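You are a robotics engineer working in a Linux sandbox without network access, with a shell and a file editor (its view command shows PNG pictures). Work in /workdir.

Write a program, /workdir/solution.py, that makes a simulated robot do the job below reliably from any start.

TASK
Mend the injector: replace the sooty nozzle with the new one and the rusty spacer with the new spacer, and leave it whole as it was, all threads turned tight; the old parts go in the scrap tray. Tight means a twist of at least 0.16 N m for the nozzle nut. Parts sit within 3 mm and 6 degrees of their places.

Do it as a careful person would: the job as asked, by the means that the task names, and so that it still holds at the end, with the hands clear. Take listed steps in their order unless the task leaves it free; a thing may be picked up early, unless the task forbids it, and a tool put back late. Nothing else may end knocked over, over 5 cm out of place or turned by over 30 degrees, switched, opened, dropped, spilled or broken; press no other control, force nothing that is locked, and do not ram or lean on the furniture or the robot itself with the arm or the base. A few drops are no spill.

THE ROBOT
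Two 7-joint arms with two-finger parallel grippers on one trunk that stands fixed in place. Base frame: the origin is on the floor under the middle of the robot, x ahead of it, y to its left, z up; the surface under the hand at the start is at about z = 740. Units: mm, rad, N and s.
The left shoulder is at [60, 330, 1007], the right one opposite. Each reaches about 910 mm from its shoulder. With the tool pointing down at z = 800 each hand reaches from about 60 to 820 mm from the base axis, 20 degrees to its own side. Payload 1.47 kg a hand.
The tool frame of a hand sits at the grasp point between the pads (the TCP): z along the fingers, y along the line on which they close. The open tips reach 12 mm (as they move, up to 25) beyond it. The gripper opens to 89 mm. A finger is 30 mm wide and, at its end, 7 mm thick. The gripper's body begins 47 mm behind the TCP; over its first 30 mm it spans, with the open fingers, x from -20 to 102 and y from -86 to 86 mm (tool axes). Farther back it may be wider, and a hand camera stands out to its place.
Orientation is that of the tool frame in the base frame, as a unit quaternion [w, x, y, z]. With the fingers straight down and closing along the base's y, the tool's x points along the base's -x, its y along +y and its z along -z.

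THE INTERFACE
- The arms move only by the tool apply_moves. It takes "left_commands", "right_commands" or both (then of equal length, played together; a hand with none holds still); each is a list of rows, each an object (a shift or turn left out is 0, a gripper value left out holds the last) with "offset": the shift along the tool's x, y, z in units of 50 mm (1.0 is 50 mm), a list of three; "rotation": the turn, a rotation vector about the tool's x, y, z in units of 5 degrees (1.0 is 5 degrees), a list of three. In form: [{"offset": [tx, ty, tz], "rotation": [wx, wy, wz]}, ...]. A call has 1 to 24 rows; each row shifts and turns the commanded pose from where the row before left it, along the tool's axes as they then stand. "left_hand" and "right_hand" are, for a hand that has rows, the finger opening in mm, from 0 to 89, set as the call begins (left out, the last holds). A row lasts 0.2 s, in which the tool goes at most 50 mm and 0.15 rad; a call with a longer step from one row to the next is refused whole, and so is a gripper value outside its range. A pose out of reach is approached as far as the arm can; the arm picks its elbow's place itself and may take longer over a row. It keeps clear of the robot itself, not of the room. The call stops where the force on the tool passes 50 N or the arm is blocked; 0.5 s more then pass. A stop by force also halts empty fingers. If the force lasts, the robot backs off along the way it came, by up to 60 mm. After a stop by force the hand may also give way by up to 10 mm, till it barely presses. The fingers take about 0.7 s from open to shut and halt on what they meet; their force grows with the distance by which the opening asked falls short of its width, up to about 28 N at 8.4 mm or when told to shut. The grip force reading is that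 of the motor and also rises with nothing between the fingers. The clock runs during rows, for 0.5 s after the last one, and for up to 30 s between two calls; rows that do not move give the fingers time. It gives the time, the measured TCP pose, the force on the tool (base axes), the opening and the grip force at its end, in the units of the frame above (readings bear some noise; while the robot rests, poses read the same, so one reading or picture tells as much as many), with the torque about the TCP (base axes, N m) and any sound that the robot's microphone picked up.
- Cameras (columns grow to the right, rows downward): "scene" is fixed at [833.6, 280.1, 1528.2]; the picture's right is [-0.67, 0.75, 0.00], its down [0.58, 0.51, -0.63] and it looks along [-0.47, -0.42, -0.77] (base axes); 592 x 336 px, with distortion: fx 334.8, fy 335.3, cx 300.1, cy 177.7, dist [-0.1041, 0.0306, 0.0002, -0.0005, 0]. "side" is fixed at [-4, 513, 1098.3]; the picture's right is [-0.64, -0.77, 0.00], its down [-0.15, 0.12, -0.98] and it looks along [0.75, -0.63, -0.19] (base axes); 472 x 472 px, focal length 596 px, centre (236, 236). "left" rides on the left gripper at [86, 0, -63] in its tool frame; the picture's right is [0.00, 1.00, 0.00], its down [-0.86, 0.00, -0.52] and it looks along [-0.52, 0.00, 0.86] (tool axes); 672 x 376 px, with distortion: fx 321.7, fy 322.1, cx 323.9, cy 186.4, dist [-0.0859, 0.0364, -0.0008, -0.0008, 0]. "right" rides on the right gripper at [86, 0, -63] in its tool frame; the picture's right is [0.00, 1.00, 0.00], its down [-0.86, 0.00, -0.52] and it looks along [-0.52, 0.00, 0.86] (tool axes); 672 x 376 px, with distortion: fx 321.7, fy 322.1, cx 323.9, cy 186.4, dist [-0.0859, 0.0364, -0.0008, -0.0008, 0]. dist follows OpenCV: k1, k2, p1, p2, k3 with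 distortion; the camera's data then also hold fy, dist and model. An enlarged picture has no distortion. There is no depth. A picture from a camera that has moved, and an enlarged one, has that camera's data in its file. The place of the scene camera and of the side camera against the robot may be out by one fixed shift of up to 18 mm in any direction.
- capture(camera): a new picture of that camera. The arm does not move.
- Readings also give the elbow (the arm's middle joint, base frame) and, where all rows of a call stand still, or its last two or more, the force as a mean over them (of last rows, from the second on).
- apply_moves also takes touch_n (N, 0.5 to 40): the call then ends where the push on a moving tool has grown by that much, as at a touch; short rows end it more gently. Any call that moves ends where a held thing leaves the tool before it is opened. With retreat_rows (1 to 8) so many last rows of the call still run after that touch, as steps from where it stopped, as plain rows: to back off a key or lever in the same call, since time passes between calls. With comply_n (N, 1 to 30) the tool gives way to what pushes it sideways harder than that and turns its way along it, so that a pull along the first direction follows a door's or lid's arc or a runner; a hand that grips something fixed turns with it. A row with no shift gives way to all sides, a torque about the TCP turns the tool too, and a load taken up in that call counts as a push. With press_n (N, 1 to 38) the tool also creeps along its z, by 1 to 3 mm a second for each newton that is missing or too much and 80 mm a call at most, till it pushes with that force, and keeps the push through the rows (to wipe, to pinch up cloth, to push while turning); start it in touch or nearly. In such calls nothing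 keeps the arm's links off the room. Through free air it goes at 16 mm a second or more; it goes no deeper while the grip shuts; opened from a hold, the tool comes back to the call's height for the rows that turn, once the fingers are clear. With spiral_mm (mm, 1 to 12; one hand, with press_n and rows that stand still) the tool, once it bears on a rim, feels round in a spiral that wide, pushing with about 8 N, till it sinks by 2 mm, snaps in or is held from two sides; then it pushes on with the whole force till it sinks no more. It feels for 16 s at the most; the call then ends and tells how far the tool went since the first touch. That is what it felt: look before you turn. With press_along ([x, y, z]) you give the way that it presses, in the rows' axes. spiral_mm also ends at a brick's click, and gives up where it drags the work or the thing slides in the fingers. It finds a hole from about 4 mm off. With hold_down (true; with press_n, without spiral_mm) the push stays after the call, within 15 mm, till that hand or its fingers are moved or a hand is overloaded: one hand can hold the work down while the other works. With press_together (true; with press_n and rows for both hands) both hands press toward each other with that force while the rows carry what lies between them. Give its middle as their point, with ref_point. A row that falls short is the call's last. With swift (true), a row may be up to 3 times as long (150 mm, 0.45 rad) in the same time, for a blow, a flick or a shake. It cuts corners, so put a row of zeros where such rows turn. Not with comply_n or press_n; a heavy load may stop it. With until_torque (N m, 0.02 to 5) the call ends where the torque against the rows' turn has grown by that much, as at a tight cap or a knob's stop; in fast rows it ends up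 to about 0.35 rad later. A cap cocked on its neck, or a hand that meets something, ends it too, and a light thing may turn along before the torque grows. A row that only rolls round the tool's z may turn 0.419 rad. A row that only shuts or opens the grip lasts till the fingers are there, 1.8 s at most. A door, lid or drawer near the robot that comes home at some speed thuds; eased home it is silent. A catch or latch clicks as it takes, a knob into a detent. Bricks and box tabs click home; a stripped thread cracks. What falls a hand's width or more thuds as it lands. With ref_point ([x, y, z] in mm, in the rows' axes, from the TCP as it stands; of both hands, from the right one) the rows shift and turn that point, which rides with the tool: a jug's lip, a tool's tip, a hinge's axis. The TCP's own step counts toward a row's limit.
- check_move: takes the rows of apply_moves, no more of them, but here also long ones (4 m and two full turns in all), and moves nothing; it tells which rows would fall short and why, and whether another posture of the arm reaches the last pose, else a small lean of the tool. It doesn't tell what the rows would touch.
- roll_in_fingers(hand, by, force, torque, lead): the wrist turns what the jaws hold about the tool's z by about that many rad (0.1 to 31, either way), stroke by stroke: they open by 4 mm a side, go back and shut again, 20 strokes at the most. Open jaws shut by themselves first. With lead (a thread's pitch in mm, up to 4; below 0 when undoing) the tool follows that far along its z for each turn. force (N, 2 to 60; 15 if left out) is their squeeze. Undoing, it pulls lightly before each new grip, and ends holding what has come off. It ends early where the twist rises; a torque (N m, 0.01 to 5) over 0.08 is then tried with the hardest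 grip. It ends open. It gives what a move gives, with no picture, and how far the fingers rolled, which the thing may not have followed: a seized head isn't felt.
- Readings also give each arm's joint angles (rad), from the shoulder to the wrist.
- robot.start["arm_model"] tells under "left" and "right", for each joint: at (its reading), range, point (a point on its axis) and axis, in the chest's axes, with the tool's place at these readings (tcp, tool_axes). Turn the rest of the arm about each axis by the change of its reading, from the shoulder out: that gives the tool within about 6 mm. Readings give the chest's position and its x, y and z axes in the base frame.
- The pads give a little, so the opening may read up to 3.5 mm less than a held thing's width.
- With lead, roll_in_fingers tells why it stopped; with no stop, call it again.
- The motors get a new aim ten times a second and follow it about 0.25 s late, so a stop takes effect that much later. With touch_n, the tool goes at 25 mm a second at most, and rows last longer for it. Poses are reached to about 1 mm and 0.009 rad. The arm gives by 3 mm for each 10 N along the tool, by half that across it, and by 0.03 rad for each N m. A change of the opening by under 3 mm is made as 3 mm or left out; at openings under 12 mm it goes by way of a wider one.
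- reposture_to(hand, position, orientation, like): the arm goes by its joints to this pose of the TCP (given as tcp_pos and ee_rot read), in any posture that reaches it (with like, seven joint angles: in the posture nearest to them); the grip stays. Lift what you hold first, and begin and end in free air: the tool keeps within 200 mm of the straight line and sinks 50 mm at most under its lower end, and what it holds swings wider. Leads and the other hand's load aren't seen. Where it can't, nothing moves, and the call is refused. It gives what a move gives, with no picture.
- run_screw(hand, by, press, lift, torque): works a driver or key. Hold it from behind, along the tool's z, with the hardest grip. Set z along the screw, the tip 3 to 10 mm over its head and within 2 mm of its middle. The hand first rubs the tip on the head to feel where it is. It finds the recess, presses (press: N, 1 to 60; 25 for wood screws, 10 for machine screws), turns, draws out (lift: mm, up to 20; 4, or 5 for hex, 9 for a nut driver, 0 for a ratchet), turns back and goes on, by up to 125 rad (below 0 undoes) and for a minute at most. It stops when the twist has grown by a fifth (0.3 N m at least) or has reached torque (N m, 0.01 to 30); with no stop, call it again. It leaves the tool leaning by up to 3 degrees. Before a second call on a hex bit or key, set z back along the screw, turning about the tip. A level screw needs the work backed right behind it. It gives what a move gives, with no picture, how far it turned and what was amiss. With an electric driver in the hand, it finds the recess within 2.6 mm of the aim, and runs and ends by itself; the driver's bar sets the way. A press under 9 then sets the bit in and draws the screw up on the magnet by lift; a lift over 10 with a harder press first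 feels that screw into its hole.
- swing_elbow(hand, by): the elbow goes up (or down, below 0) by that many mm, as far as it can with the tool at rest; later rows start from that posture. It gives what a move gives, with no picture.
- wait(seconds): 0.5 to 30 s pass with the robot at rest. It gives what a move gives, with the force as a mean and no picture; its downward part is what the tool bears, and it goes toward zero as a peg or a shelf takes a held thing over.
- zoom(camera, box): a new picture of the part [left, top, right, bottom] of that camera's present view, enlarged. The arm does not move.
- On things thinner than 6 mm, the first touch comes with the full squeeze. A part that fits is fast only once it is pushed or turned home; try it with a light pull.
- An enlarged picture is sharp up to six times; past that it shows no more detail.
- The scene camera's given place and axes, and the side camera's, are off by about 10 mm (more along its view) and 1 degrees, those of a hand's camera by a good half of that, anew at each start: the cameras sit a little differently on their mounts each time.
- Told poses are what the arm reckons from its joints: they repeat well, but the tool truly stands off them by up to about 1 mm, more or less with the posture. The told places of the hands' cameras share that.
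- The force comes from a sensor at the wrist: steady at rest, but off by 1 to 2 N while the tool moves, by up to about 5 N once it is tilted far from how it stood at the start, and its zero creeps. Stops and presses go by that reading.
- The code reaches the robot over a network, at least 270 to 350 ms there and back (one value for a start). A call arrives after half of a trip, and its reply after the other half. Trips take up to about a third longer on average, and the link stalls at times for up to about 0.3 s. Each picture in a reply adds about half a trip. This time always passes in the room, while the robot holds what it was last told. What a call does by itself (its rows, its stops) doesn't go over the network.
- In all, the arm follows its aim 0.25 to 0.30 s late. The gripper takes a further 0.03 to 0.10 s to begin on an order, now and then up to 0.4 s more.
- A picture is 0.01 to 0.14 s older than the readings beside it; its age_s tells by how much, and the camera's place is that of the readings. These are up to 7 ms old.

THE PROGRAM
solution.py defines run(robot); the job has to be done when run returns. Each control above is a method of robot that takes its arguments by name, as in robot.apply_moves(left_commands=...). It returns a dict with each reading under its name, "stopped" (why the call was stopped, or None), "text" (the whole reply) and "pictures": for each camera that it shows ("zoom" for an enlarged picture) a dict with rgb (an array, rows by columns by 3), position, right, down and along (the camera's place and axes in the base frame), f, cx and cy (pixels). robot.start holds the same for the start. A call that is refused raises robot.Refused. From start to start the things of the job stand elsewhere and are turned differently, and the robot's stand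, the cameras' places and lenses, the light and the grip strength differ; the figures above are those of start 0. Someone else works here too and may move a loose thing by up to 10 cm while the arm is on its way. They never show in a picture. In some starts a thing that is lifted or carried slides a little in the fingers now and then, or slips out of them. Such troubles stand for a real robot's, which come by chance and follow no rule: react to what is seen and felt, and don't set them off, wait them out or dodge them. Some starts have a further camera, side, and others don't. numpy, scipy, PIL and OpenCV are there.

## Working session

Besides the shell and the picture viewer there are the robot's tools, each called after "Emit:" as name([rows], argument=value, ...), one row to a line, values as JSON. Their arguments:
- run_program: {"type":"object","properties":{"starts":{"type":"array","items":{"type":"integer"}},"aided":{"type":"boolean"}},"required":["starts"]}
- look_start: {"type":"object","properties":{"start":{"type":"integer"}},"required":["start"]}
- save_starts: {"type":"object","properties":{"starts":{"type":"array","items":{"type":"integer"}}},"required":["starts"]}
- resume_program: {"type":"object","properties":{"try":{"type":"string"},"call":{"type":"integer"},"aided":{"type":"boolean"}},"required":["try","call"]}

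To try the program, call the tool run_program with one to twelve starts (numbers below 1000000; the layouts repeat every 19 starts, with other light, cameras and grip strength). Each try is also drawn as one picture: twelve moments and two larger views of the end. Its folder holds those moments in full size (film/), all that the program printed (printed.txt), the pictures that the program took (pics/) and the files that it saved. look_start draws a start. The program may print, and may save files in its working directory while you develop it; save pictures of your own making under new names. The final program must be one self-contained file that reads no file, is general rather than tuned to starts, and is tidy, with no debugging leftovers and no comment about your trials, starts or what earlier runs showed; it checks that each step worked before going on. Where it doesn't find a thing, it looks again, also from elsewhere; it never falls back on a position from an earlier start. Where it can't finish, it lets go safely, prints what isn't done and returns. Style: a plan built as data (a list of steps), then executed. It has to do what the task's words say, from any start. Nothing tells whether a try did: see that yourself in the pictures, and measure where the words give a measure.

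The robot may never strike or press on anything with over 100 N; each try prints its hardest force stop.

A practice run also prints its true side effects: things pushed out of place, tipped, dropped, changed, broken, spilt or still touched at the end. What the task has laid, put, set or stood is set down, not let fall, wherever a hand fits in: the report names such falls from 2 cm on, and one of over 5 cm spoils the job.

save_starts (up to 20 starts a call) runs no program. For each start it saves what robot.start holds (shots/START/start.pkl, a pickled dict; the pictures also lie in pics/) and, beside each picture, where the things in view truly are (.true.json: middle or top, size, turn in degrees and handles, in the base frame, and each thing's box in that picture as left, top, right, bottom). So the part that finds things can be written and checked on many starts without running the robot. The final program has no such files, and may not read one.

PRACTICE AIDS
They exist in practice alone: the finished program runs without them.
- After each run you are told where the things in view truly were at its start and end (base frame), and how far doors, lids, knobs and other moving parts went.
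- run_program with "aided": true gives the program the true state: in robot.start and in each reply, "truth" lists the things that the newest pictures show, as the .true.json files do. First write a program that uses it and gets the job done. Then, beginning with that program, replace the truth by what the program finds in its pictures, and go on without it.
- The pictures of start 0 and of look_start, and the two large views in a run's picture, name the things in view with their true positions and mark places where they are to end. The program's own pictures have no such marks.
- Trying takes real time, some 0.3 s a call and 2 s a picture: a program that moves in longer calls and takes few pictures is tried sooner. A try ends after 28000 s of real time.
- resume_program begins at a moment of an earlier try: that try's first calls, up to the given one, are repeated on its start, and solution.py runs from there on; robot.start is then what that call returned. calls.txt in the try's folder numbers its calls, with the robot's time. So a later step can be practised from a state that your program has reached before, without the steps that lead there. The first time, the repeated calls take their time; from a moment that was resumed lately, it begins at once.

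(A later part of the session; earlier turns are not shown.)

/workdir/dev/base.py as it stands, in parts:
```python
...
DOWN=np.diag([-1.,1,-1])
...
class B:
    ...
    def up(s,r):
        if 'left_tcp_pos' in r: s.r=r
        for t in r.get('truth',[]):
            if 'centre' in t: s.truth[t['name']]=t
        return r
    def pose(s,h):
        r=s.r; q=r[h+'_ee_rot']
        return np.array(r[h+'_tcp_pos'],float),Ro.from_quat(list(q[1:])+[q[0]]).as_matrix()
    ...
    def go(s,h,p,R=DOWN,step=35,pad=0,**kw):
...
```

View /workdir/view/a.png

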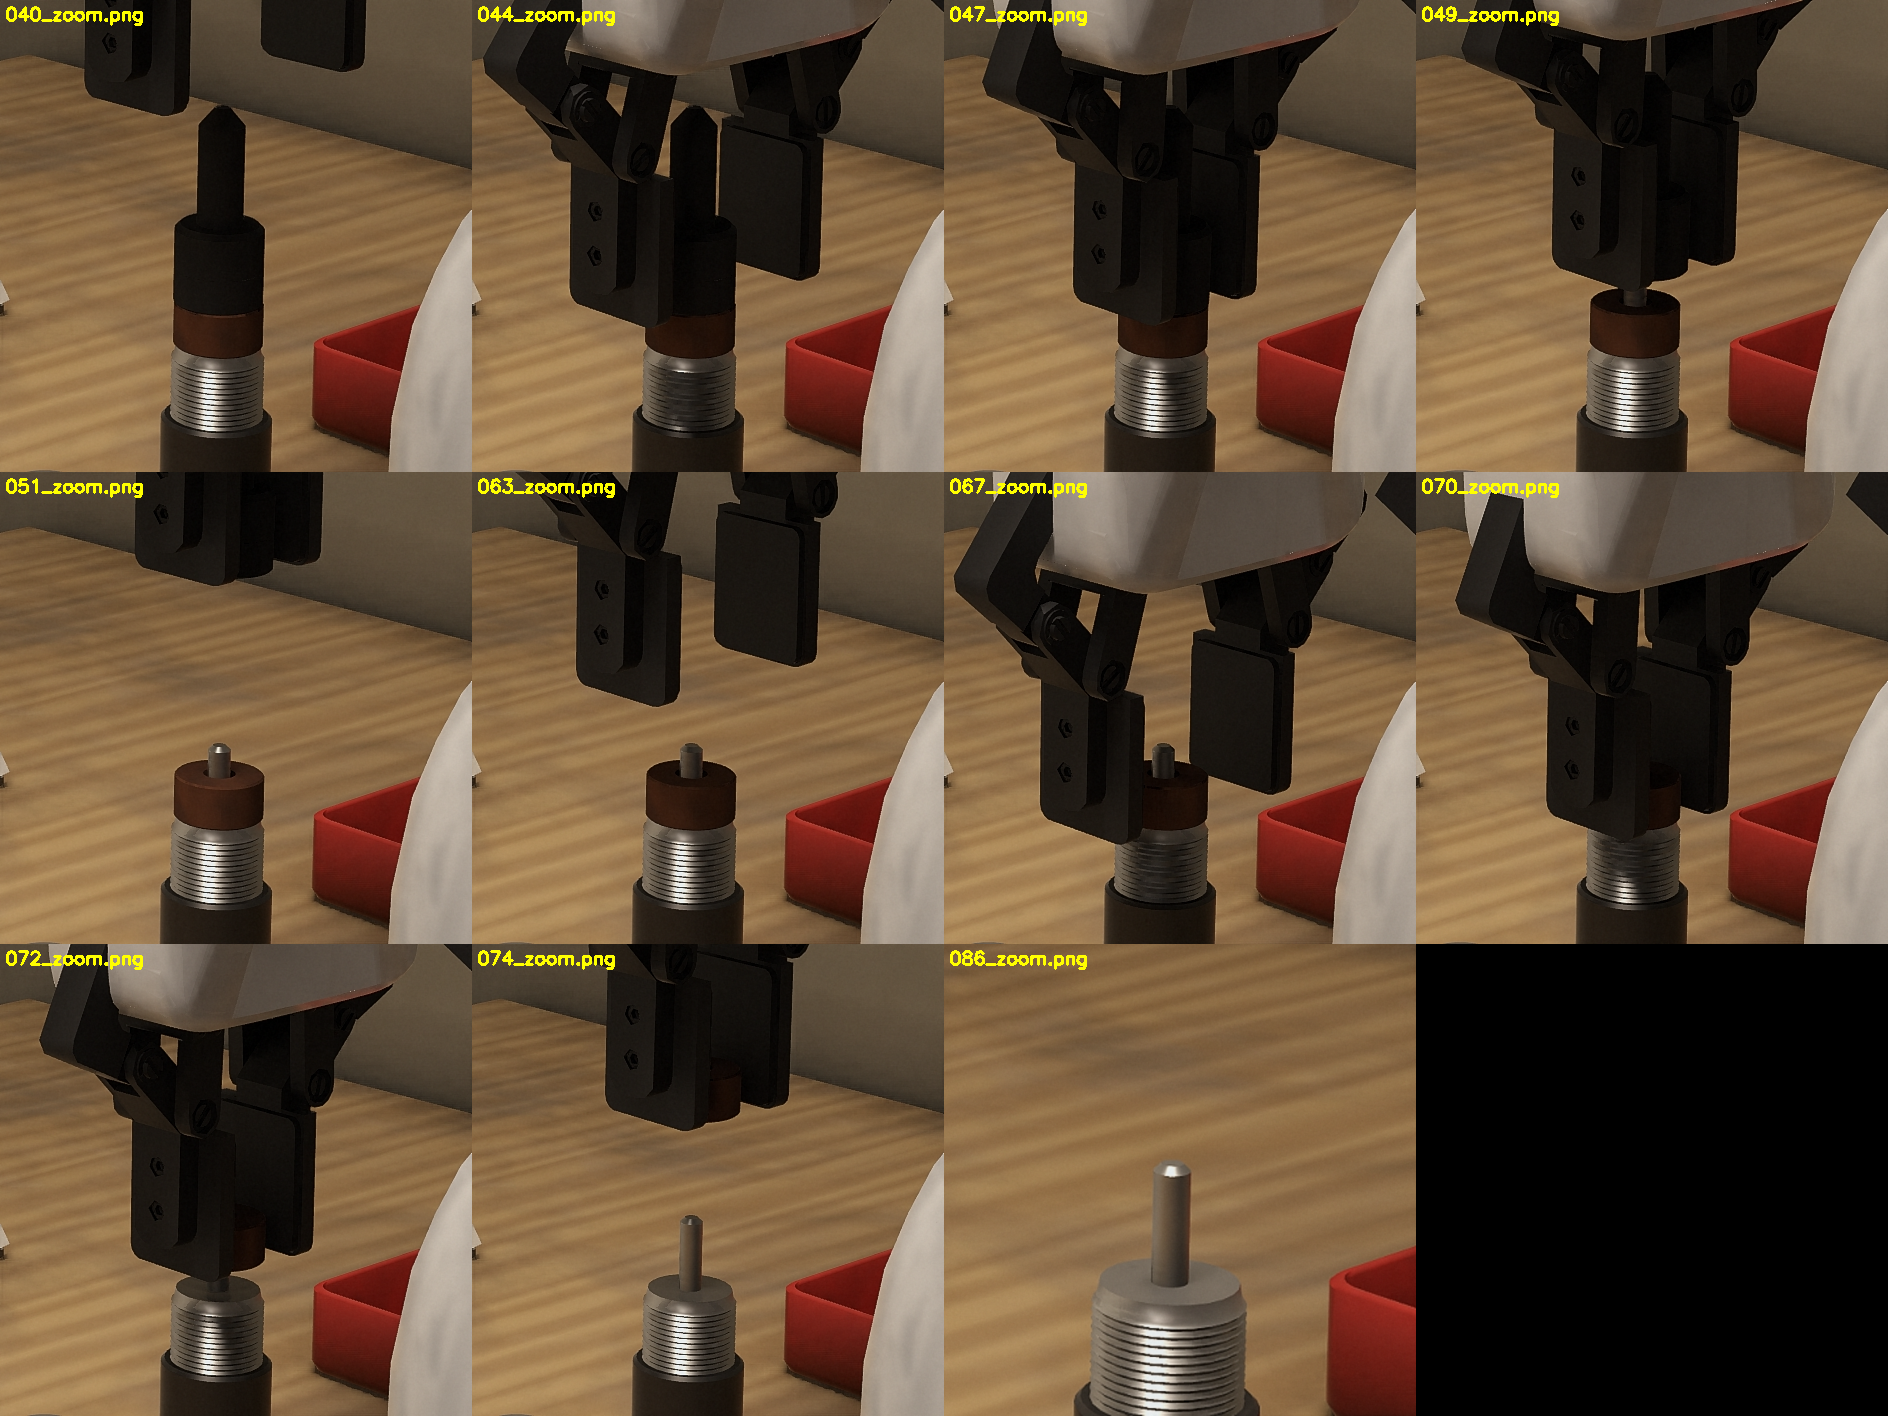

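View /workdir/view/b.png

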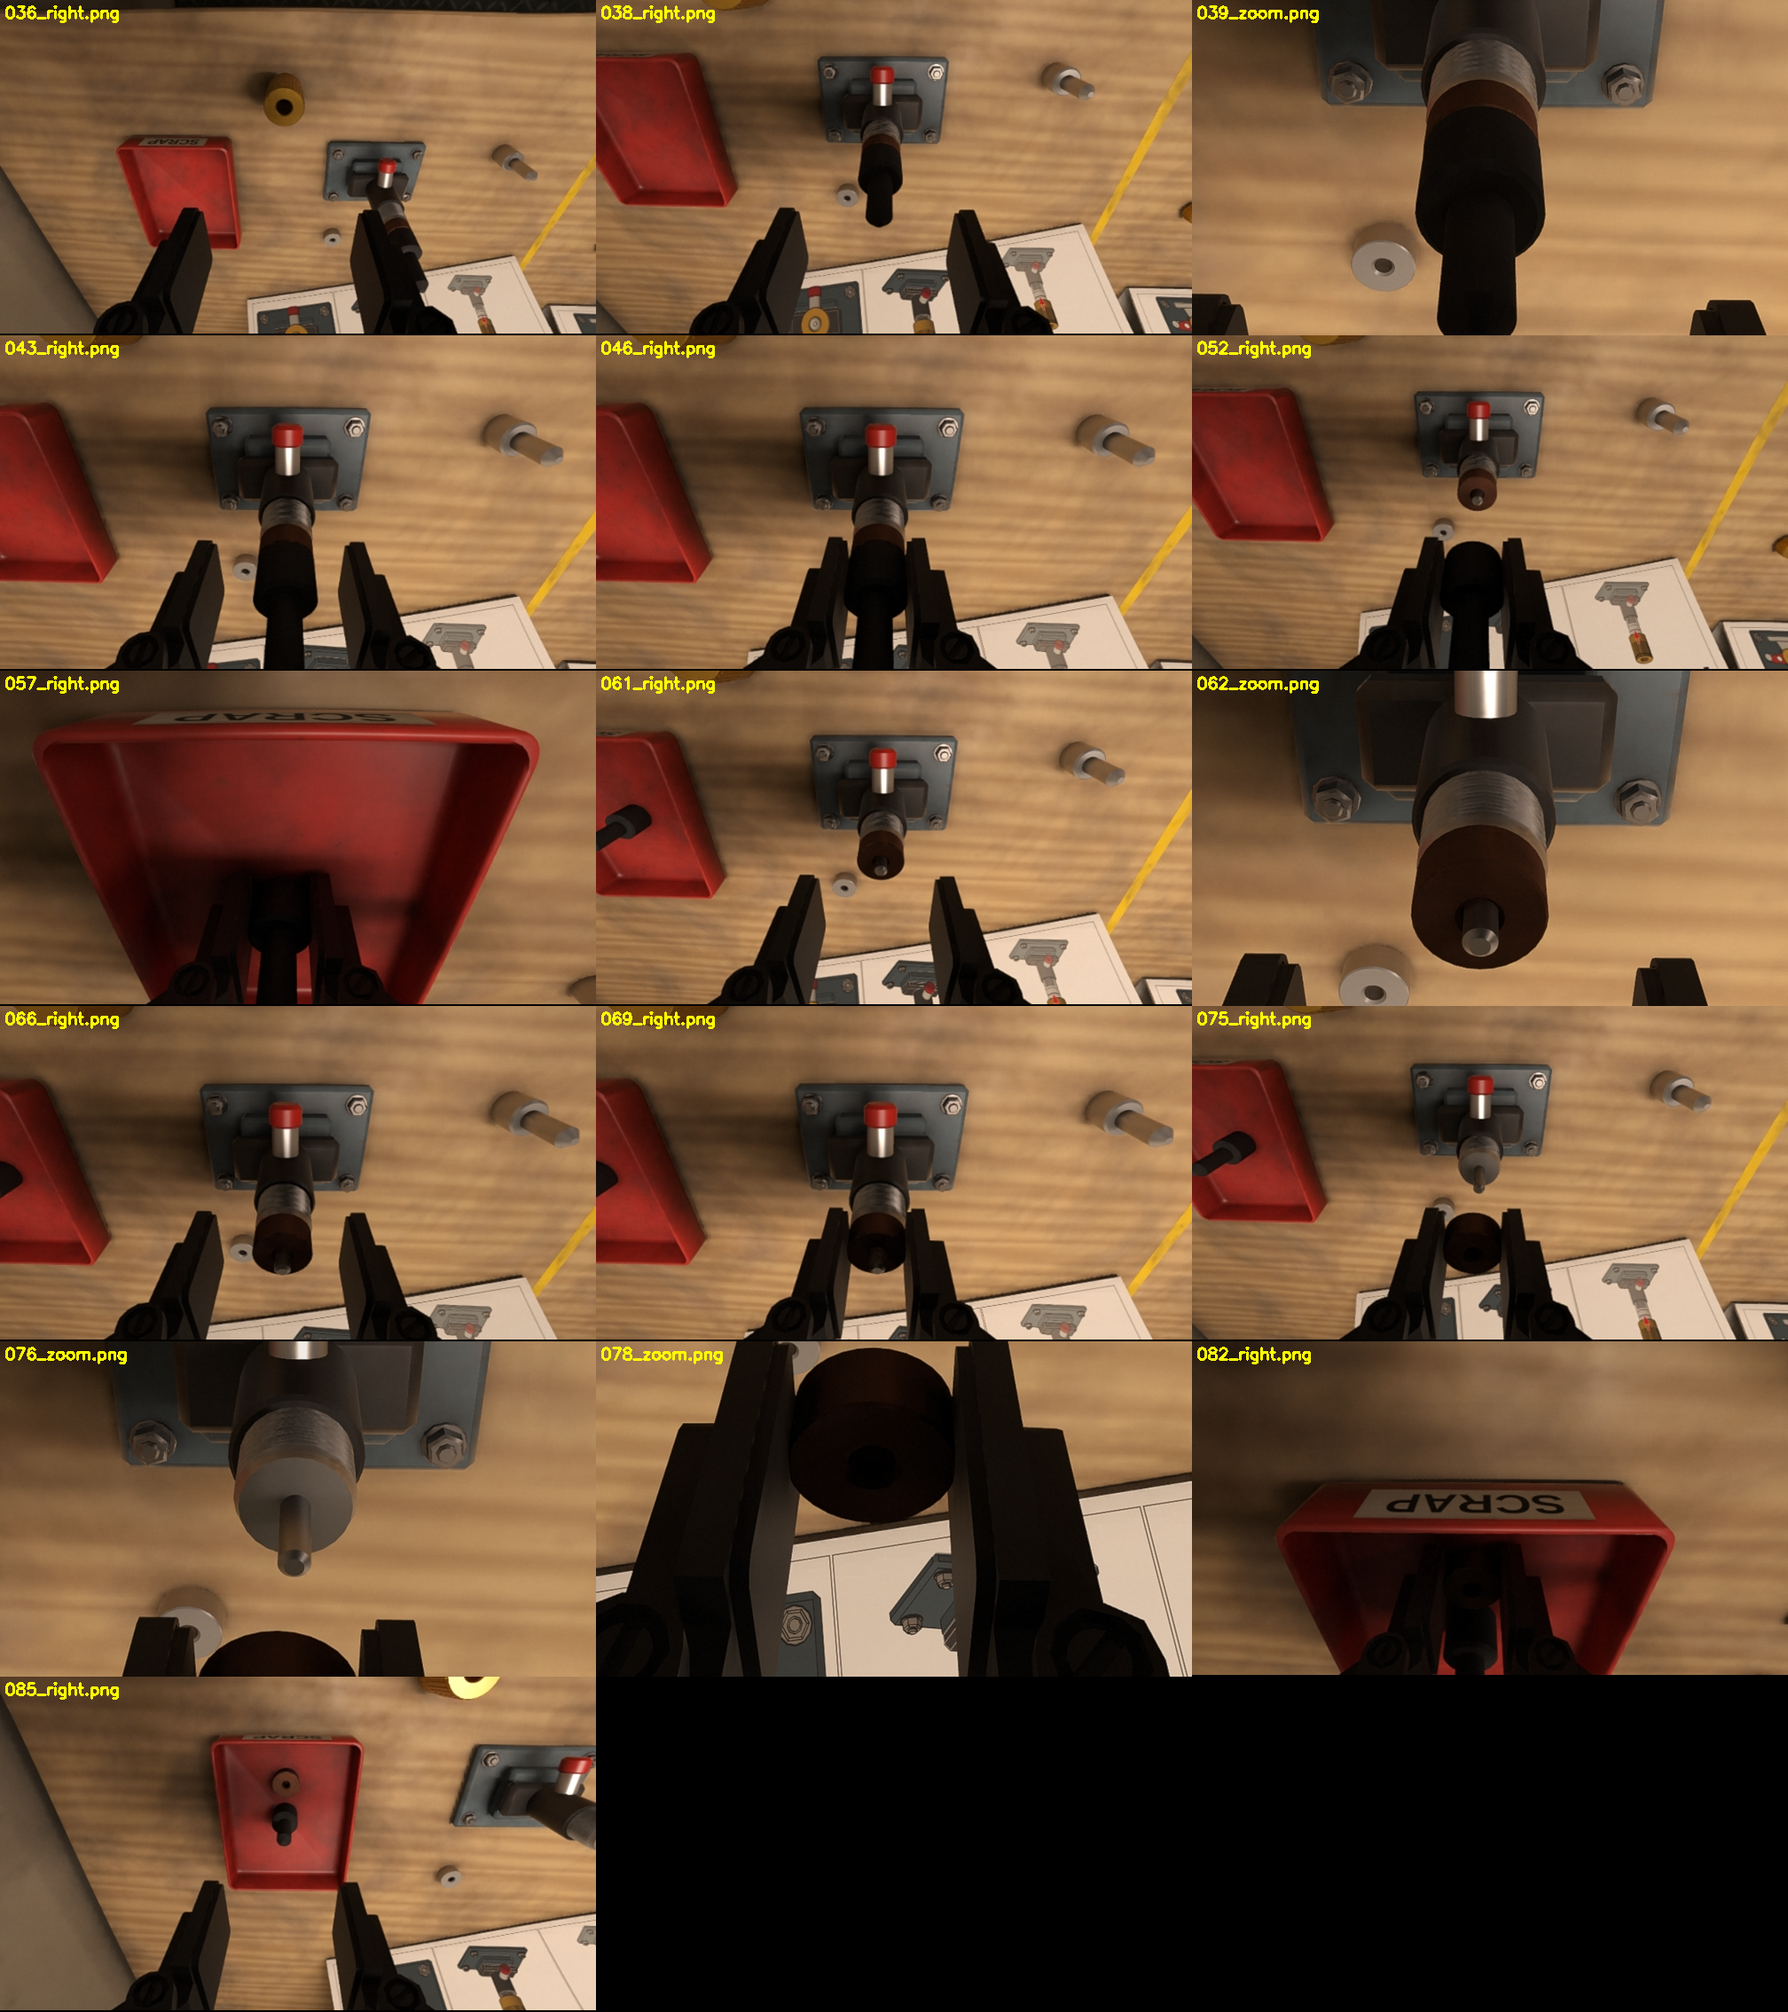

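```bash
cd /workdir; tail -3 runs/004_start0/calls.txt; cat dev/base.py > solution.py; cat >> solution.py <<'E'
def run(robot):
    b=B(robot); h='right'
    b.go(h,[475,-30,920])
    def rel(d,n=1,pad=0,w=(0,0,0),**kw):
        rows=[{'offset':list(DOWN.T@np.array(d,float)/n/50),'rotation':list(np.array(w)/n/5)}]*n+[{}]*pad
        p0=b.pose(h)[0]
        b.up(robot.apply_moves(right_commands=rows,**kw))
        rel.c=rel.c+np.array(d)
        p,R=b.pose(h)
        print('rel',d,n,pad,w,'err',p-rel.c,'rot',np.degrees(Ro.from_matrix(R@DOWN.T).as_rotvec()),'t',b.r['time'])
    rel.c=np.array([475,-30,920.])
    rel([0,0,0]); rel([0,0,0],pad=5); 
    for k in range(3):
        rel([0,0,50],n=2); rel([0,0,0],pad=3); rel([0,0,-50],n=2); rel([0,0,0],pad=3)
    for k in range(3):
        rel([0,0,50],n=10,pad=3); rel([0,0,-50],n=10,pad=3)
    for k in range(5): rel([0.3,0,0],pad=1)
    for k in range(5): rel([-0.3,0,0],pad=1)
    for k in range(5): rel([0,0.3,0],pad=1)
    for k in range(5): rel([0,-0.3,0],pad=1)
    for k in range(8): rel([0,0,-3],pad=0)
    for k in range(2): rel([0,0,12],n=4,pad=0)
    for k in range(2): rel([0,0,-12],n=12,touch_n=3)
    for k in range(2): rel([0,0,12],n=12,comply_n=2)
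    rel([0,0,0],w=[0,0,90],n=4); rel([0,0,0],w=[0,0,90],n=4); rel([0,0,0],w=[0,0,-180],n=8)
E
```

```text
71 245.9 s apply_moves
72 246.2 s capture
73 246.7 s zoom
```

Emit:
resume_program(try="runs/004_start0", call=71, aided=true)

```text
start 0: the program ran to its end; ended at 344 s after 58 calls; force stops 0; side effects: none; picture: runs/005_start0/film.png
truly, at the start (base frame, mm): new spacer middle [579.0, -68.0, 746.0], turned 162.0 degrees; new nozzle middle [449.0, 122.0, 767.0], turned -9.0 degrees; nozzle nut middle [475.0, -30.0, 849.0], turned -90.0 degrees; sooty nozzle middle [475.0, -30.0, 874.0], turned -90.0 degrees; scrap tray top [505.0, -250.0, 744.0], turned -90.0 degrees; scrap tray middle [505.0, -250.0, 755.0], turned -90.0 degrees
truly, at the end (base frame, mm): new spacer middle [579.0, -68.0, 746.0], turned 162.0 degrees; new nozzle middle [449.0, 122.0, 767.0], turned -9.0 degrees; nozzle nut middle [379.0, -131.0, 765.0], turned 105.0 degrees; sooty nozzle middle [505.0, -251.0, 771.0], turned -91.0 degrees; rusty spacer middle [469.0, -251.0, 750.0], turned -99.0 degrees; scrap tray top [505.0, -250.0, 744.0], turned -90.0 degrees; scrap tray middle [505.0, -250.0, 755.0], turned -90.0 degrees; leaflet middle [768.0, 33.0, 873.0], turned -75.0 degrees; shaft pedestal middle [511.0, 331.0, 749.0], turned -96.0 degrees; exhaust rocker middle [401.0, 325.0, 747.0], turned -6.0 degrees; exhaust rocker middle [399.0, 396.0, 747.0], turned 2.0 degrees; shaft nut middle [600.0, 340.0, 747.0], turned 90.0 degrees; spacer spring middle [380.0, 465.0, 750.0], turned -90.0 degrees
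96.4
rel [-0.3, 0, 0] 1 1 (0, 0, 0) err [-0.6  0.2 -0.3] rot [0.   0.11 0.  ] t 297.6
rel [-0.3, 0, 0] 1 1 (0, 0, 0) err [-0.2  0.2 -0.2] rot [0.   0.11 0.  ] t 298.9
rel [-0.3, 0, 0] 1 1 (0, 0, 0) err [-0.8 -0.5 -0.3] rot [0.   0.11 0.  ] t 300.1
rel [-0.3, 0, 0] 1 1 (0, 0, 0) err [-0.5 -0.5 -0.2] rot [0.   0.11 0.  ] t 301.4
rel [0, 0.3, 0] 1 1 (0, 0, 0) err [-0.5 -0.8 -0.3] rot [0.   0.11 0.  ] t 302.6
rel [0, 0.3, 0] 1 1 (0, 0, 0) err [-0.4  0.4 -0.1] rot [0.   0.11 0.  ] t 303.9
rel [0, 0.3, 0] 1 1 (0, 0, 0) err [-0.4 -0.  -0.2] rot [0.   0.11 0.  ] t 305.1
rel [0, 0.3, 0] 1 1 (0, 0, 0) err [-0.4 -0.3 -0.2] rot [0.   0.11 0.  ] t 306.3
rel [0, 0.3, 0] 1 1 (0, 0, 0) err [-0.4 -0.6 -0.2] rot [0.   0.11 0.  ] t 307.5
rel [0, -0.3, 0] 1 1 (0, 0, 0) err [-0.4 -0.3 -0.2] rot [0.   0.11 0.  ] t 308.8
rel [0, -0.3, 0] 1 1 (0, 0, 0) err [-0.4 -0.  -0.2] rot [0.   0.11 0.  ] t 310.0
rel [0, -0.3, 0] 1 1 (0, 0, 0) err [-0.4  0.3 -0.2] rot [0.   0.11 0.  ] t 311.3
rel [0, -0.3, 0] 1 1 (0, 0, 0) err [-1.1  0.  -0.6] rot [0.   0.11 0.  ] t 312.5
rel [0, -0.3, 0] 1 1 (0, 0, 0) err [-0.4 -0.8 -0.4] rot [0.   0.11 0.  ] t 313.7
rel [0, 0, -3] 1 0 (0, 0, 0) err [-0.3 -0.6 -0.4] rot [0.   0.11 0.  ] t 314.8
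rel [0, 0, -3] 1 0 (0, 0, 0) err [-0.7  0.4 -0.5] rot [0.   0.11 0.  ] t 315.8
rel [0, 0, -3] 1 0 (0, 0, 0) err [-1.2  0.  -1. ] rot [0.   0.11 0.  ] t 316.9
rel [0, 0, -3] 1 0 (0, 0, 0) err [-0.7  0.4 -0.7] rot [0.   0.11 0.  ] t 317.9
rel [0, 0, -3] 1 0 (0, 0, 0) err [-0.7  0.3 -0.9] rot [0.   0.11 0.  ] t 319.0
rel [0, 0, -3] 1 0 (0, 0, 0) err [-0.8  0.3 -0.4] rot [0.   0.11 0.  ] t 320.0
rel [0, 0, -3] 1 0 (0, 0, 0) err [-0.6  0.5 -0.5] rot [0.   0.11 0.  ] t 321.0
rel [0, 0, -3] 1 0 (0, 0, 0) err [-0.6  0.4 -0.7] rot [0.   0.11 0.  ] t 322.1
rel [0, 0, 12] 4 0 (0, 0, 0) err [-0.7 -0.1 -0.7] rot [0.   0.11 0.  ] t 323.7
rel [0, 0, 12] 4 0 (0, 0, 0) err [-0.5 -0.2 -0.6] rot [0.   0.11 0.  ] t 325.3
rel [0, 0, -12] 12 0 (0, 0, 0) err [-0.5 -0.3 -0.5] rot [0.   0.11 0.  ] t 328.6
rel [0, 0, -12] 12 0 (0, 0, 0) err [-0.5  0.3 -0.3] rot [0.   0.11 0.  ] t 331.8
rel [0, 0, 12] 12 0 (0, 0, 0) err [-0.8 -0.3 -0.4] rot [0.   0.11 0.  ] t 335.1
rel [0, 0, 12] 12 0 (0, 0, 0) err [-0.3  0.1  0. ] rot [0.   0.11 0.  ] t 338.3
rel [0, 0, 0] 4 0 [0, 0, 90] err [-0.6 -0.1  0. ] rot [  0.     0.38 -89.84] t 340.1
rel [0, 0, 0] 4 0 [0, 0, 90] err [-0.4  0.1 -0.9] rot [  -0.18    0.18 -179.89] t 341.8
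rel [0, 0, 0] 8 0 [0, 0, -180] err [-0.4 -0.3 -0.5] rot [0.   0.23 0.34] t 344.3
```

```bash
cd /workdir; cat runs/005_start0/printed.txt | cut -c1-200
```

```text
GO [475 -30 920] t 247.8 p [474.9 -29.8 919.5] rot [-0.11  0.11 -0.11] F [0.1, 0.1, 0.4] None T [-0.03, 0.02, 0.0] open 44.8 0.1 j7 -2.403 None []
rel [0, 0, 0] 1 0 (0, 0, 0) err [-0.3  0.1 -0.4] rot [0.   0.11 0.  ] t 248.9
rel [0, 0, 0] 1 5 (0, 0, 0) err [-0.3  0.1 -0.4] rot [0.   0.11 0.  ] t 250.9
rel [0, 0, 50] 2 0 (0, 0, 0) err [-0.6  0.  -0.4] rot [0.   0.11 0.  ] t 252.2
rel [0, 0, 0] 1 3 (0, 0, 0) err [-0.5 -0.2 -0.2] rot [0.   0.11 0.  ] t 253.8
rel [0, 0, -50] 2 0 (0, 0, 0) err [0.3 0.  0. ] rot [0.   0.11 0.  ] t 255.0
rel [0, 0, 0] 1 3 (0, 0, 0) err [-0.6 -0.3 -0.8] rot [0.   0.11 0.  ] t 256.6
rel [0, 0, 50] 2 0 (0, 0, 0) err [-0.5  0.2  0.2] rot [0. 0. 0.] t 258.0
rel [0, 0, 0] 1 3 (0, 0, 0) err [-0.3 -0.3 -0.1] rot [0.   0.11 0.  ] t 259.7
rel [0, 0, -50] 2 0 (0, 0, 0) err [ 0.1 -0.1 -0.2] rot [0.   0.11 0.  ] t 260.9
rel [0, 0, 0] 1 3 (0, 0, 0) err [-0.9 -0.2 -0.2] rot [0.   0.11 0.  ] t 262.6
rel [0, 0, 50] 2 0 (0, 0, 0) err [-0.6 -0.2 -0.9] rot [0.   0.11 0.  ] t 263.8
rel [0, 0, 0] 1 3 (0, 0, 0) err [-0.6  0.  -0.4] rot [0.   0.11 0.  ] t 265.5
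rel [0, 0, -50] 2 0 (0, 0, 0) err [-0.4 -0.2 -0.9] rot [0.   0.11 0.  ] t 266.7
rel [0, 0, 0] 1 3 (0, 0, 0) err [-0.7  0.  -1. ] rot [0.   0.11 0.  ] t 268.3
rel [0, 0, 50] 10 3 (0, 0, 0) err [ 0.  -0.2 -0.1] rot [0.   0.11 0.  ] t 271.8
rel [0, 0, -50] 10 3 (0, 0, 0) err [-0.3  0.  -0.4] rot [0.   0.11 0.  ] t 275.2
rel [0, 0, 50] 10 3 (0, 0, 0) err [-0.2 -0.3 -0.2] rot [0.   0.11 0.  ] t 278.6
rel [0, 0, -50] 10 3 (0, 0, 0) err [-0.5  0.  -0.4] rot [0.   0.11 0.  ] t 282.1
rel [0, 0, 50] 10 3 (0, 0, 0) err [-0.2 -0.2 -0.4] rot [0.   0.11 0.  ] t 285.6
rel [0, 0, -50] 10 3 (0, 0, 0) err [-0.3 -0.3 -0.5] rot [0.   0.11 0.  ] t 289.0
rel [0.3, 0, 0] 1 1 (0, 0, 0) err [-0.6 -0.3 -0.5] rot [0.   0.11 0.  ] t 290.2
rel [0.3, 0, 0] 1 1 (0, 0, 0) err [-0.9 -0.3 -0.5] rot [0.   0.11 0.  ] t 291.4
rel [0.3, 0, 0] 1 1 (0, 0, 0) err [-0.7  0.5 -0.5] rot [0.   0.11 0.  ] t 292.7
rel [0.3, 0, 0] 1 1 (0, 0, 0) err [-1.   0.4 -0.4] rot [0.   0.11 0.  ] t 293.9
rel [0.3, 0, 0] 1 1 (0, 0, 0) err [-0.2 -0.7 -0.4] rot [0.   0.11 0.  ] t 295.1
rel [-0.3, 0, 0] 1 1 (0, 0, 0) err [-0.  -0.7 -0.4] rot [0.   0.11 0.  ] t 296.4
rel [-0.3, 0, 0] 1 1 (0, 0, 0) err [-0.6  0.2 -0.3] rot [0.   0.11 0.  ] t 297.6
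rel [-0.3, 0, 0] 1 1 (0, 0, 0) err [-0.2  0.2 -0.2] rot [0.   0.11 0.  ] t 298.9
rel [-0.3, 0, 0] 1 1 (0, 0, 0) err [-0.8 -0.5 -0.3] rot [0.   0.11 0.  ] t 300.1
rel [-0.3, 0, 0] 1 1 (0, 0, 0) err [-0.5 -0.5 -0.2] rot [0.   0.11 0.  ] t 301.4
rel [0, 0.3, 0] 1 1 (0, 0, 0) err [-0.5 -0.8 -0.3] rot [0.   0.11 0.  ] t 302.6
rel [0, 0.3, 0] 1 1 (0, 0, 0) err [-0.4  0.4 -0.1] rot [0.   0.11 0.  ] t 303.9
rel [0, 0.3, 0] 1 1 (0, 0, 0) err [-0.4 -0.  -0.2] rot [0.   0.11 0.  ] t 305.1
rel [0, 0.3, 0] 1 1 (0, 0, 0) err [-0.4 -0.3 -0.2] rot [0.   0.11 0.  ] t 306.3
rel [0, 0.3, 0] 1 1 (0, 0, 0) err [-0.4 -0.6 -0.2] rot [0.   0.11 0.  ] t 307.5
rel [0, -0.3, 0] 1 1 (0, 0, 0) err [-0.4 -0.3 -0.2] rot [0.   0.11 0.  ] t 308.8
rel [0, -0.3, 0] 1 1 (0, 0, 0) err [-0.4 -0.  -0.2] rot [0.   0.11 0.  ] t 310.0
rel [0, -0.3, 0] 1 1 (0, 0, 0) err [-0.4  0.3 -0.2] rot [0.   0.11 0.  ] t 311.3
rel [0, -0.3, 0] 1 1 (0, 0, 0) err [-1.1  0.  -0.6] rot [0.   0.11 0.  ] t 312.5
rel [0, -0.3, 0] 1 1 (0, 0, 0) err [-0.4 -0.8 -0.4] rot [0.   0.11 0.  ] t 313.7
rel [0, 0, -3] 1 0 (0, 0, 0) err [-0.3 -0.6 -0.4] rot [0.   0.11 0.  ] t 314.8
rel [0, 0, -3] 1 0 (0, 0, 0) err [-0.7  0.4 -0.5] rot [0.   0.11 0.  ] t 315.8
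rel [0, 0, -3] 1 0 (0, 0, 0) err [-1.2  0.  -1. ] rot [0.   0.11 0.  ] t 316.9
rel [0, 0, -3] 1 0 (0, 0, 0) err [-0.7  0.4 -0.7] rot [0.   0.11 0.  ] t 317.9
rel [0, 0, -3] 1 0 (0, 0, 0) err [-0.7  0.3 -0.9] rot [0.   0.11 0.  ] t 319.0
rel [0, 0, -3] 1 0 (0, 0, 0) err [-0.8  0.3 -0.4] rot [0.   0.11 0.  ] t 320.0
rel [0, 0, -3] 1 0 (0, 0, 0) err [-0.6  0.5 -0.5] rot [0.   0.11 0.  ] t 321.0
rel [0, 0, -3] 1 0 (0, 0, 0) err [-0.6  0.4 -0.7] rot [0.   0.11 0.  ] t 322.1
rel [0, 0, 12] 4 0 (0, 0, 0) err [-0.7 -0.1 -0.7] rot [0.   0.11 0.  ] t 323.7
rel [0, 0, 12] 4 0 (0, 0, 0) err [-0.5 -0.2 -0.6] rot [0.   0.11 0.  ] t 325.3
rel [0, 0, -12] 12 0 (0, 0, 0) err [-0.5 -0.3 -0.5] rot [0.   0.11 0.  ] t 328.6
rel [0, 0, -12] 12 0 (0, 0, 0) err [-0.5  0.3 -0.3] rot [0.   0.11 0.  ] t 331.8
rel [0, 0, 12] 12 0 (0, 0, 0) err [-0.8 -0.3 -0.4] rot [0.   0.11 0.  ] t 335.1
rel [0, 0, 12] 12 0 (0, 0, 0) err [-0.3  0.1  0. ] rot [0.   0.11 0.  ] t 338.3
rel [0, 0, 0] 4 0 [0, 0, 90] err [-0.6 -0.1  0. ] rot [  0.     0.38 -89.84] t 340.1
rel [0, 0, 0] 4 0 [0, 0, 90] err [-0.4  0.1 -0.9] rot [  -0.18    0.18 -179.89] t 341.8
rel [0, 0, 0] 8 0 [0, 0, -180] err [-0.4 -0.3 -0.5] rot [0.   0.23 0.34] t 344.3
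```

```bash
cd /workdir; cat > dev/base.py <<'E'
import numpy as np, cv2, pickle
from scipy.spatial.transform import Rotation as Ro
np.set_printoptions(precision=2,suppress=True,linewidth=200)
DOWN=np.diag([-1.,1,-1])
def Rz(a): return Ro.from_rotvec([0,0,a]).as_matrix()
class B:
    def __init__(s,robot):
        s.robot=robot; s.r=robot.start; s.truth={}; s.up(robot.start); s.cmd={h:s.pose(h) for h in ('left','right')}; s.log=[]
    def up(s,r):
        if 'left_tcp_pos' in r: s.r=r
        for t in r.get('truth',[]):
            if 'centre' in t: s.truth[t['name']]=t
        return r
    def pose(s,h):
        r=s.r; q=r[h+'_ee_rot']
        return np.array(r[h+'_tcp_pos'],float),Ro.from_quat(list(q[1:])+[q[0]]).as_matrix()
    def sync(s,h): s.cmd[h]=s.pose(h)
    def show(s,h,tag=''):
        r=s.r
        extra=[l[:230] for l in r['text'].split('\n') if not l.startswith(('left_','right_','time','chest','right joints','left joints'))]
        print(tag,'t',r['time'],'p',s.pose(h)[0],'rot',np.degrees(Ro.from_matrix(s.pose(h)[1]@DOWN.T).as_rotvec()),'F',r.get(h+'_mean force',r[h+'_contact_force']),'T',r[h+'_ft_torque'],'open',r[h+'_opening'],r[h+'_gripper_force'],'j7',r[h+'_joint angles'][6],extra)
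    def go(s,h,p,R=DOWN,step=35,pad=0,**kw):
        p=np.array(p,float)
        p0,R0=s.cmd[h]; d=np.array(p)-p0; w=Ro.from_matrix(R0.T@R).as_rotvec()
        n=int(max(np.ceil(np.linalg.norm(d)/step),np.ceil(np.linalg.norm(w)/0.14),1))
        rows=[]
        for k in range(n):
            Rk=R0@Ro.from_rotvec(w*k/n).as_matrix()
            rows.append({'offset':list(Rk.T@d/n/50),'rotation':list(np.degrees(w)/n/5)})
        rows+=[{}]*pad
        for k in range(0,len(rows),24):
            r=s.up(s.robot.apply_moves(**{h+'_commands':rows[k:k+24]},**kw))
            if r['stopped']: break
        s.cmd[h]=(p,R)
        if r['stopped']:
            u=d/max(np.linalg.norm(d),1e-6); s.cmd[h]=(p0+u*(u@(s.pose(h)[0]-p0)),s.pose(h)[1] if np.linalg.norm(w)>0.02 else R)
        s.show(h,'GO %s'%np.array(p))
        return r
    def grip(s,h,w,n=1,**kw):
        r=s.up(s.robot.apply_moves(**{h+'_commands':[{}]*n,h+'_hand':w},**kw)); s.show(h,'GRIP %s'%w); return r
    def still(s,h,n=3,**kw):
        r=s.up(s.robot.apply_moves(**{h+'_commands':[{}]*n},**kw)); s.show(h,'STILL %s'%kw)
        if kw: s.sync(h)
        return r
    def roll(s,h,**kw):
        r=s.up(s.robot.roll_in_fingers(hand=h,**kw)); s.show(h,'ROLL %s'%kw); s.sync(h); return r
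    def note(s,c,pic,tag):
        s.log.append(dict(tag=tag,cam=c,pic=pic,truth=dict(s.truth),r={k:v for k,v in s.r.items() if k not in('pictures','truth')}))
        if c in s.cmd:
            p,R=s.pose(c); print('   cam in tool',R.T@(pic['position']-p),R.T@pic['along']*1000,R.T@pic['right']*1000)
    def zoom(s,c,box,tag=''):
        r=s.up(s.robot.zoom(camera=c,box=box)); s.note(c,r['pictures']['zoom'],tag); return r
    def cap(s,c,tag=''):
        r=s.up(s.robot.capture(camera=c)); s.note(c,r['pictures'][c],tag); return r
    def save(s): pickle.dump(s.log,open('log.pkl','wb'))
    def tr(s,*names):
        for n,t in s.truth.items():
            if any(k in n for k in names): print('   TRUE',n,t['centre'],t['yaw'],t['tilt'],t['foot_top_z'])
E
cat dev/base.py > solution.py; cat >> solution.py <<'E'
def run(robot):
    b=B(robot); h='right'
    SZ=[290,250,360,350]; HZ=[200,200,450,376]
    b.go(h,[579,-68,930]); b.go(h,[579,-68,800],right_hand=50); b.cap(h); b.zoom(h,[220,130,430,300])
    b.go(h,[579,-68,767]); b.grip(h,0); b.zoom(h,HZ)
    b.go(h,[579,-68,900],step=20); b.zoom(h,HZ)
    b.go(h,[475,-30,900]); b.go(h,[475,-30,887],pad=2); b.zoom(h,HZ); b.zoom('side',SZ); b.tr('new spacer')
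    b.go(h,[475,-30,858],step=1.5,touch_n=3); b.still(h); b.tr('new spacer')
    b.grip(h,40); b.go(h,[475,-30,900],step=20);  b.zoom(h,[220,130,430,300]); b.tr('new spacer')
    b.go(h,[449,122,900]); b.go(h,[449,122,830],right_hand=50); b.cap(h); b.zoom(h,[220,130,430,300])
    b.go(h,[449,122,768]); b.grip(h,0); b.zoom(h,HZ)
    b.go(h,[449,122,900],step=20); b.zoom(h,HZ)
    b.go(h,[475,-30,900]); b.go(h,[475,-30,888],pad=2); b.zoom(h,HZ); b.zoom('side',SZ); b.tr('new')
    b.go(h,[475,-30,870],step=1.5,touch_n=3); b.still(h); b.tr('new')
    b.grip(h,40); b.go(h,[475,-30,940],step=20);  b.zoom(h,[220,130,430,300]); b.tr('new','nozzle nut')
    b.go(h,[379,-131,940]); b.go(h,[379,-131,830],right_hand=60); b.zoom(h,[220,130,430,300]);b.tr('nozzle nut')
    b.go(h,[379,-131,780]); b.grip(h,0); b.zoom(h,HZ)
    b.go(h,[379,-131,960],step=20); b.zoom(h,HZ)
    b.go(h,[475,-30,960]); b.go(h,[475,-30,945],pad=2); b.zoom(h,HZ); b.zoom('side',SZ); b.tr('new','nozzle nut')
    b.go(h,[475,-30,860],step=3,touch_n=4); b.still(h); b.zoom('side',SZ); b.tr('new','nozzle nut')
    for k in range(4):
        r=b.roll(h,by=31,force=25,lead=1.5,torque=0.25); b.zoom('side',SZ); b.tr('new','nozzle nut')
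        if r['stopped']: break
    b.save()
E
```

```text
(no output)
```

Emit:
resume_program(try="runs/004_start0", call=71, aided=true)

```text
start 0: the program ran to its end; ended at 419 s after 56 calls; force stops 0; side effects: none; picture: runs/006_start0/film.png
truly, at the start (base frame, mm): new spacer middle [579.0, -68.0, 746.0], turned 162.0 degrees; new nozzle middle [449.0, 122.0, 767.0], turned -9.0 degrees; nozzle nut middle [475.0, -30.0, 849.0], turned -90.0 degrees; sooty nozzle middle [475.0, -30.0, 874.0], turned -90.0 degrees; scrap tray top [505.0, -250.0, 744.0], turned -90.0 degrees; scrap tray middle [505.0, -250.0, 755.0], turned -90.0 degrees
truly, at the end (base frame, mm): new spacer middle [475.0, -30.0, 841.0], turned 163.0 degrees; new nozzle middle [476.0, 152.0, 752.0], turned -41.0 degrees; nozzle nut middle [475.0, -30.0, 849.0], turned 106.0 degrees; sooty nozzle middle [505.0, -251.0, 771.0], turned -91.0 degrees; rusty spacer middle [469.0, -251.0, 750.0], turned -99.0 degrees; scrap tray top [505.0, -250.0, 744.0], turned -90.0 degrees; scrap tray middle [505.0, -250.0, 755.0], turned -90.0 degrees; leaflet middle [768.0, 33.0, 873.0], turned -75.0 degrees; shaft pedestal middle [511.0, 331.0, 749.0], turned -96.0 degrees; exhaust rocker middle [401.0, 325.0, 747.0], turned -6.0 degrees; shaft nut middle [600.0, 340.0, 747.0], turned 90.0 degrees; exhaust rocker middle [399.0, 396.0, 747.0], turned 2.0 degrees; spacer spring middle [380.0, 465.0, 750.0], turned -90.0 degrees
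0.3] rot [0.11 0.11 0.11] F [0.4, 0.49, 0.52] T [-0.09, 0.05, 0.01] open 33.5 28.0 j7 -2.506 []
   cam in tool [ 86.32   0.9  -62.83] [-517.32    0.35  855.77] [  -0.4 1000.    -0.7]
GO [ 379. -131.  960.] t 300.8 p [ 378.7 -131.4  959.3] rot [0.11 0.11 0.11] F [0.6, 0.6, -1.6] T [-0.08, 0.08, -0.01] open 33.5 28.4 j7 -2.768 []
   cam in tool [ 86.13   0.8  -63.53] [-517.02   -0.35  855.97] [  -0.4 1000.     0.2]
GO [475. -30. 960.] t 303.7 p [475.  -30.1 960.1] rot [0.11 0.11 0.  ] F [0.7, 0.2, -1.7] T [-0.03, 0.09, 0.0] open 33.5 28.0 j7 -2.423 []
GO [475. -30. 945.] t 305.1 p [474.8 -30.6 945.6] rot [0.11 0.11 0.  ] F [0.66, 0.14, -1.83] T [-0.01, 0.04, 0.01] open 33.5 27.7 j7 -2.417 []
   cam in tool [ 86.13   0.43 -62.93] [-516.61    1.59  856.17] [   1.6 1000.    -0.9]
   TRUE new spacer [475.0, -30.0, 841.0] 163.0 0 [835.0, 847.0]
   TRUE new nozzle [476.0, 152.0, 752.0] -41.0 90 [736.0, 768.0]
   TRUE nozzle nut [476.0, -31.0, 931.0] 105.0 0 [905.0, 956.0]
GO [475. -30. 860.] t 313.4 p [474.1 -29.  869.7] rot [0.11 0.11 0.11] F [-1.0, 2.0, 0.2] T [-0.03, 0.07, 0.02] open 33.5 27.8 j7 -2.347 ["stopped in row 4 (right hand): the force on the tool changed by as much as was asked; the commanded pose now lies on the row's line, as far along as the tool got"]
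STILL {} t 314.9 p [474.1 -29.  869.7] rot [0.11 0.11 0.11] F [-1.13, 1.98, 0.68] T [-0.02, 0.04, 0.0] open 33.5 27.7 j7 -2.347 []
   TRUE new spacer [475.0, -30.0, 841.0] 163.0 0 [835.0, 847.0]
   TRUE new nozzle [476.0, 152.0, 752.0] -41.0 90 [736.0, 768.0]
   TRUE nozzle nut [475.0, -30.0, 855.0] 105.0 0 [829.0, 880.0]
ROLL {'by': 31, 'force': 25, 'lead': 1.5, 'torque': 0.25} t 383.3 p [475.  -28.9 864.1] rot [-0.48 -0.48 59.33] F [0.53, 0.19, 0.52] T [-0.03, 0.07, 0.0] open 51.6 0.1 j7 2.737 ['fingers rolled: 20.944', 'strokes: 7']
   TRUE new spacer [475.0, -30.0, 841.0] 163.0 0 [835.0, 847.0]
   TRUE new nozzle [476.0, 152.0, 752.0] -41.0 90 [736.0, 768.0]
   TRUE nozzle nut [475.0, -30.0, 850.0] -16.0 0 [824.0, 875.0]
ROLL {'by': 31, 'force': 25, 'lead': 1.5, 'torque': 0.25} t 418.8 p [475.2 -28.9 863.8] rot [  -0.14   -0.28 -118.25] F [0.22, 0.45, 0.08] T [-0.05, 0.03, -0.01] open 51.6 0.1 j7 -0.354 ['fingers rolled: 4.049', 'strokes: 4', 'stopped: the twist at the wrist rose to the torque asked for']
   TRUE new spacer [475.0, -30.0, 841.0] 163.0 0 [835.0, 847.0]
   TRUE new nozzle [476.0, 152.0, 752.0] -41.0 90 [736.0, 768.0]
   TRUE nozzle nut [475.0, -30.0, 849.0] 106.0 0 [823.0, 874.0]
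```

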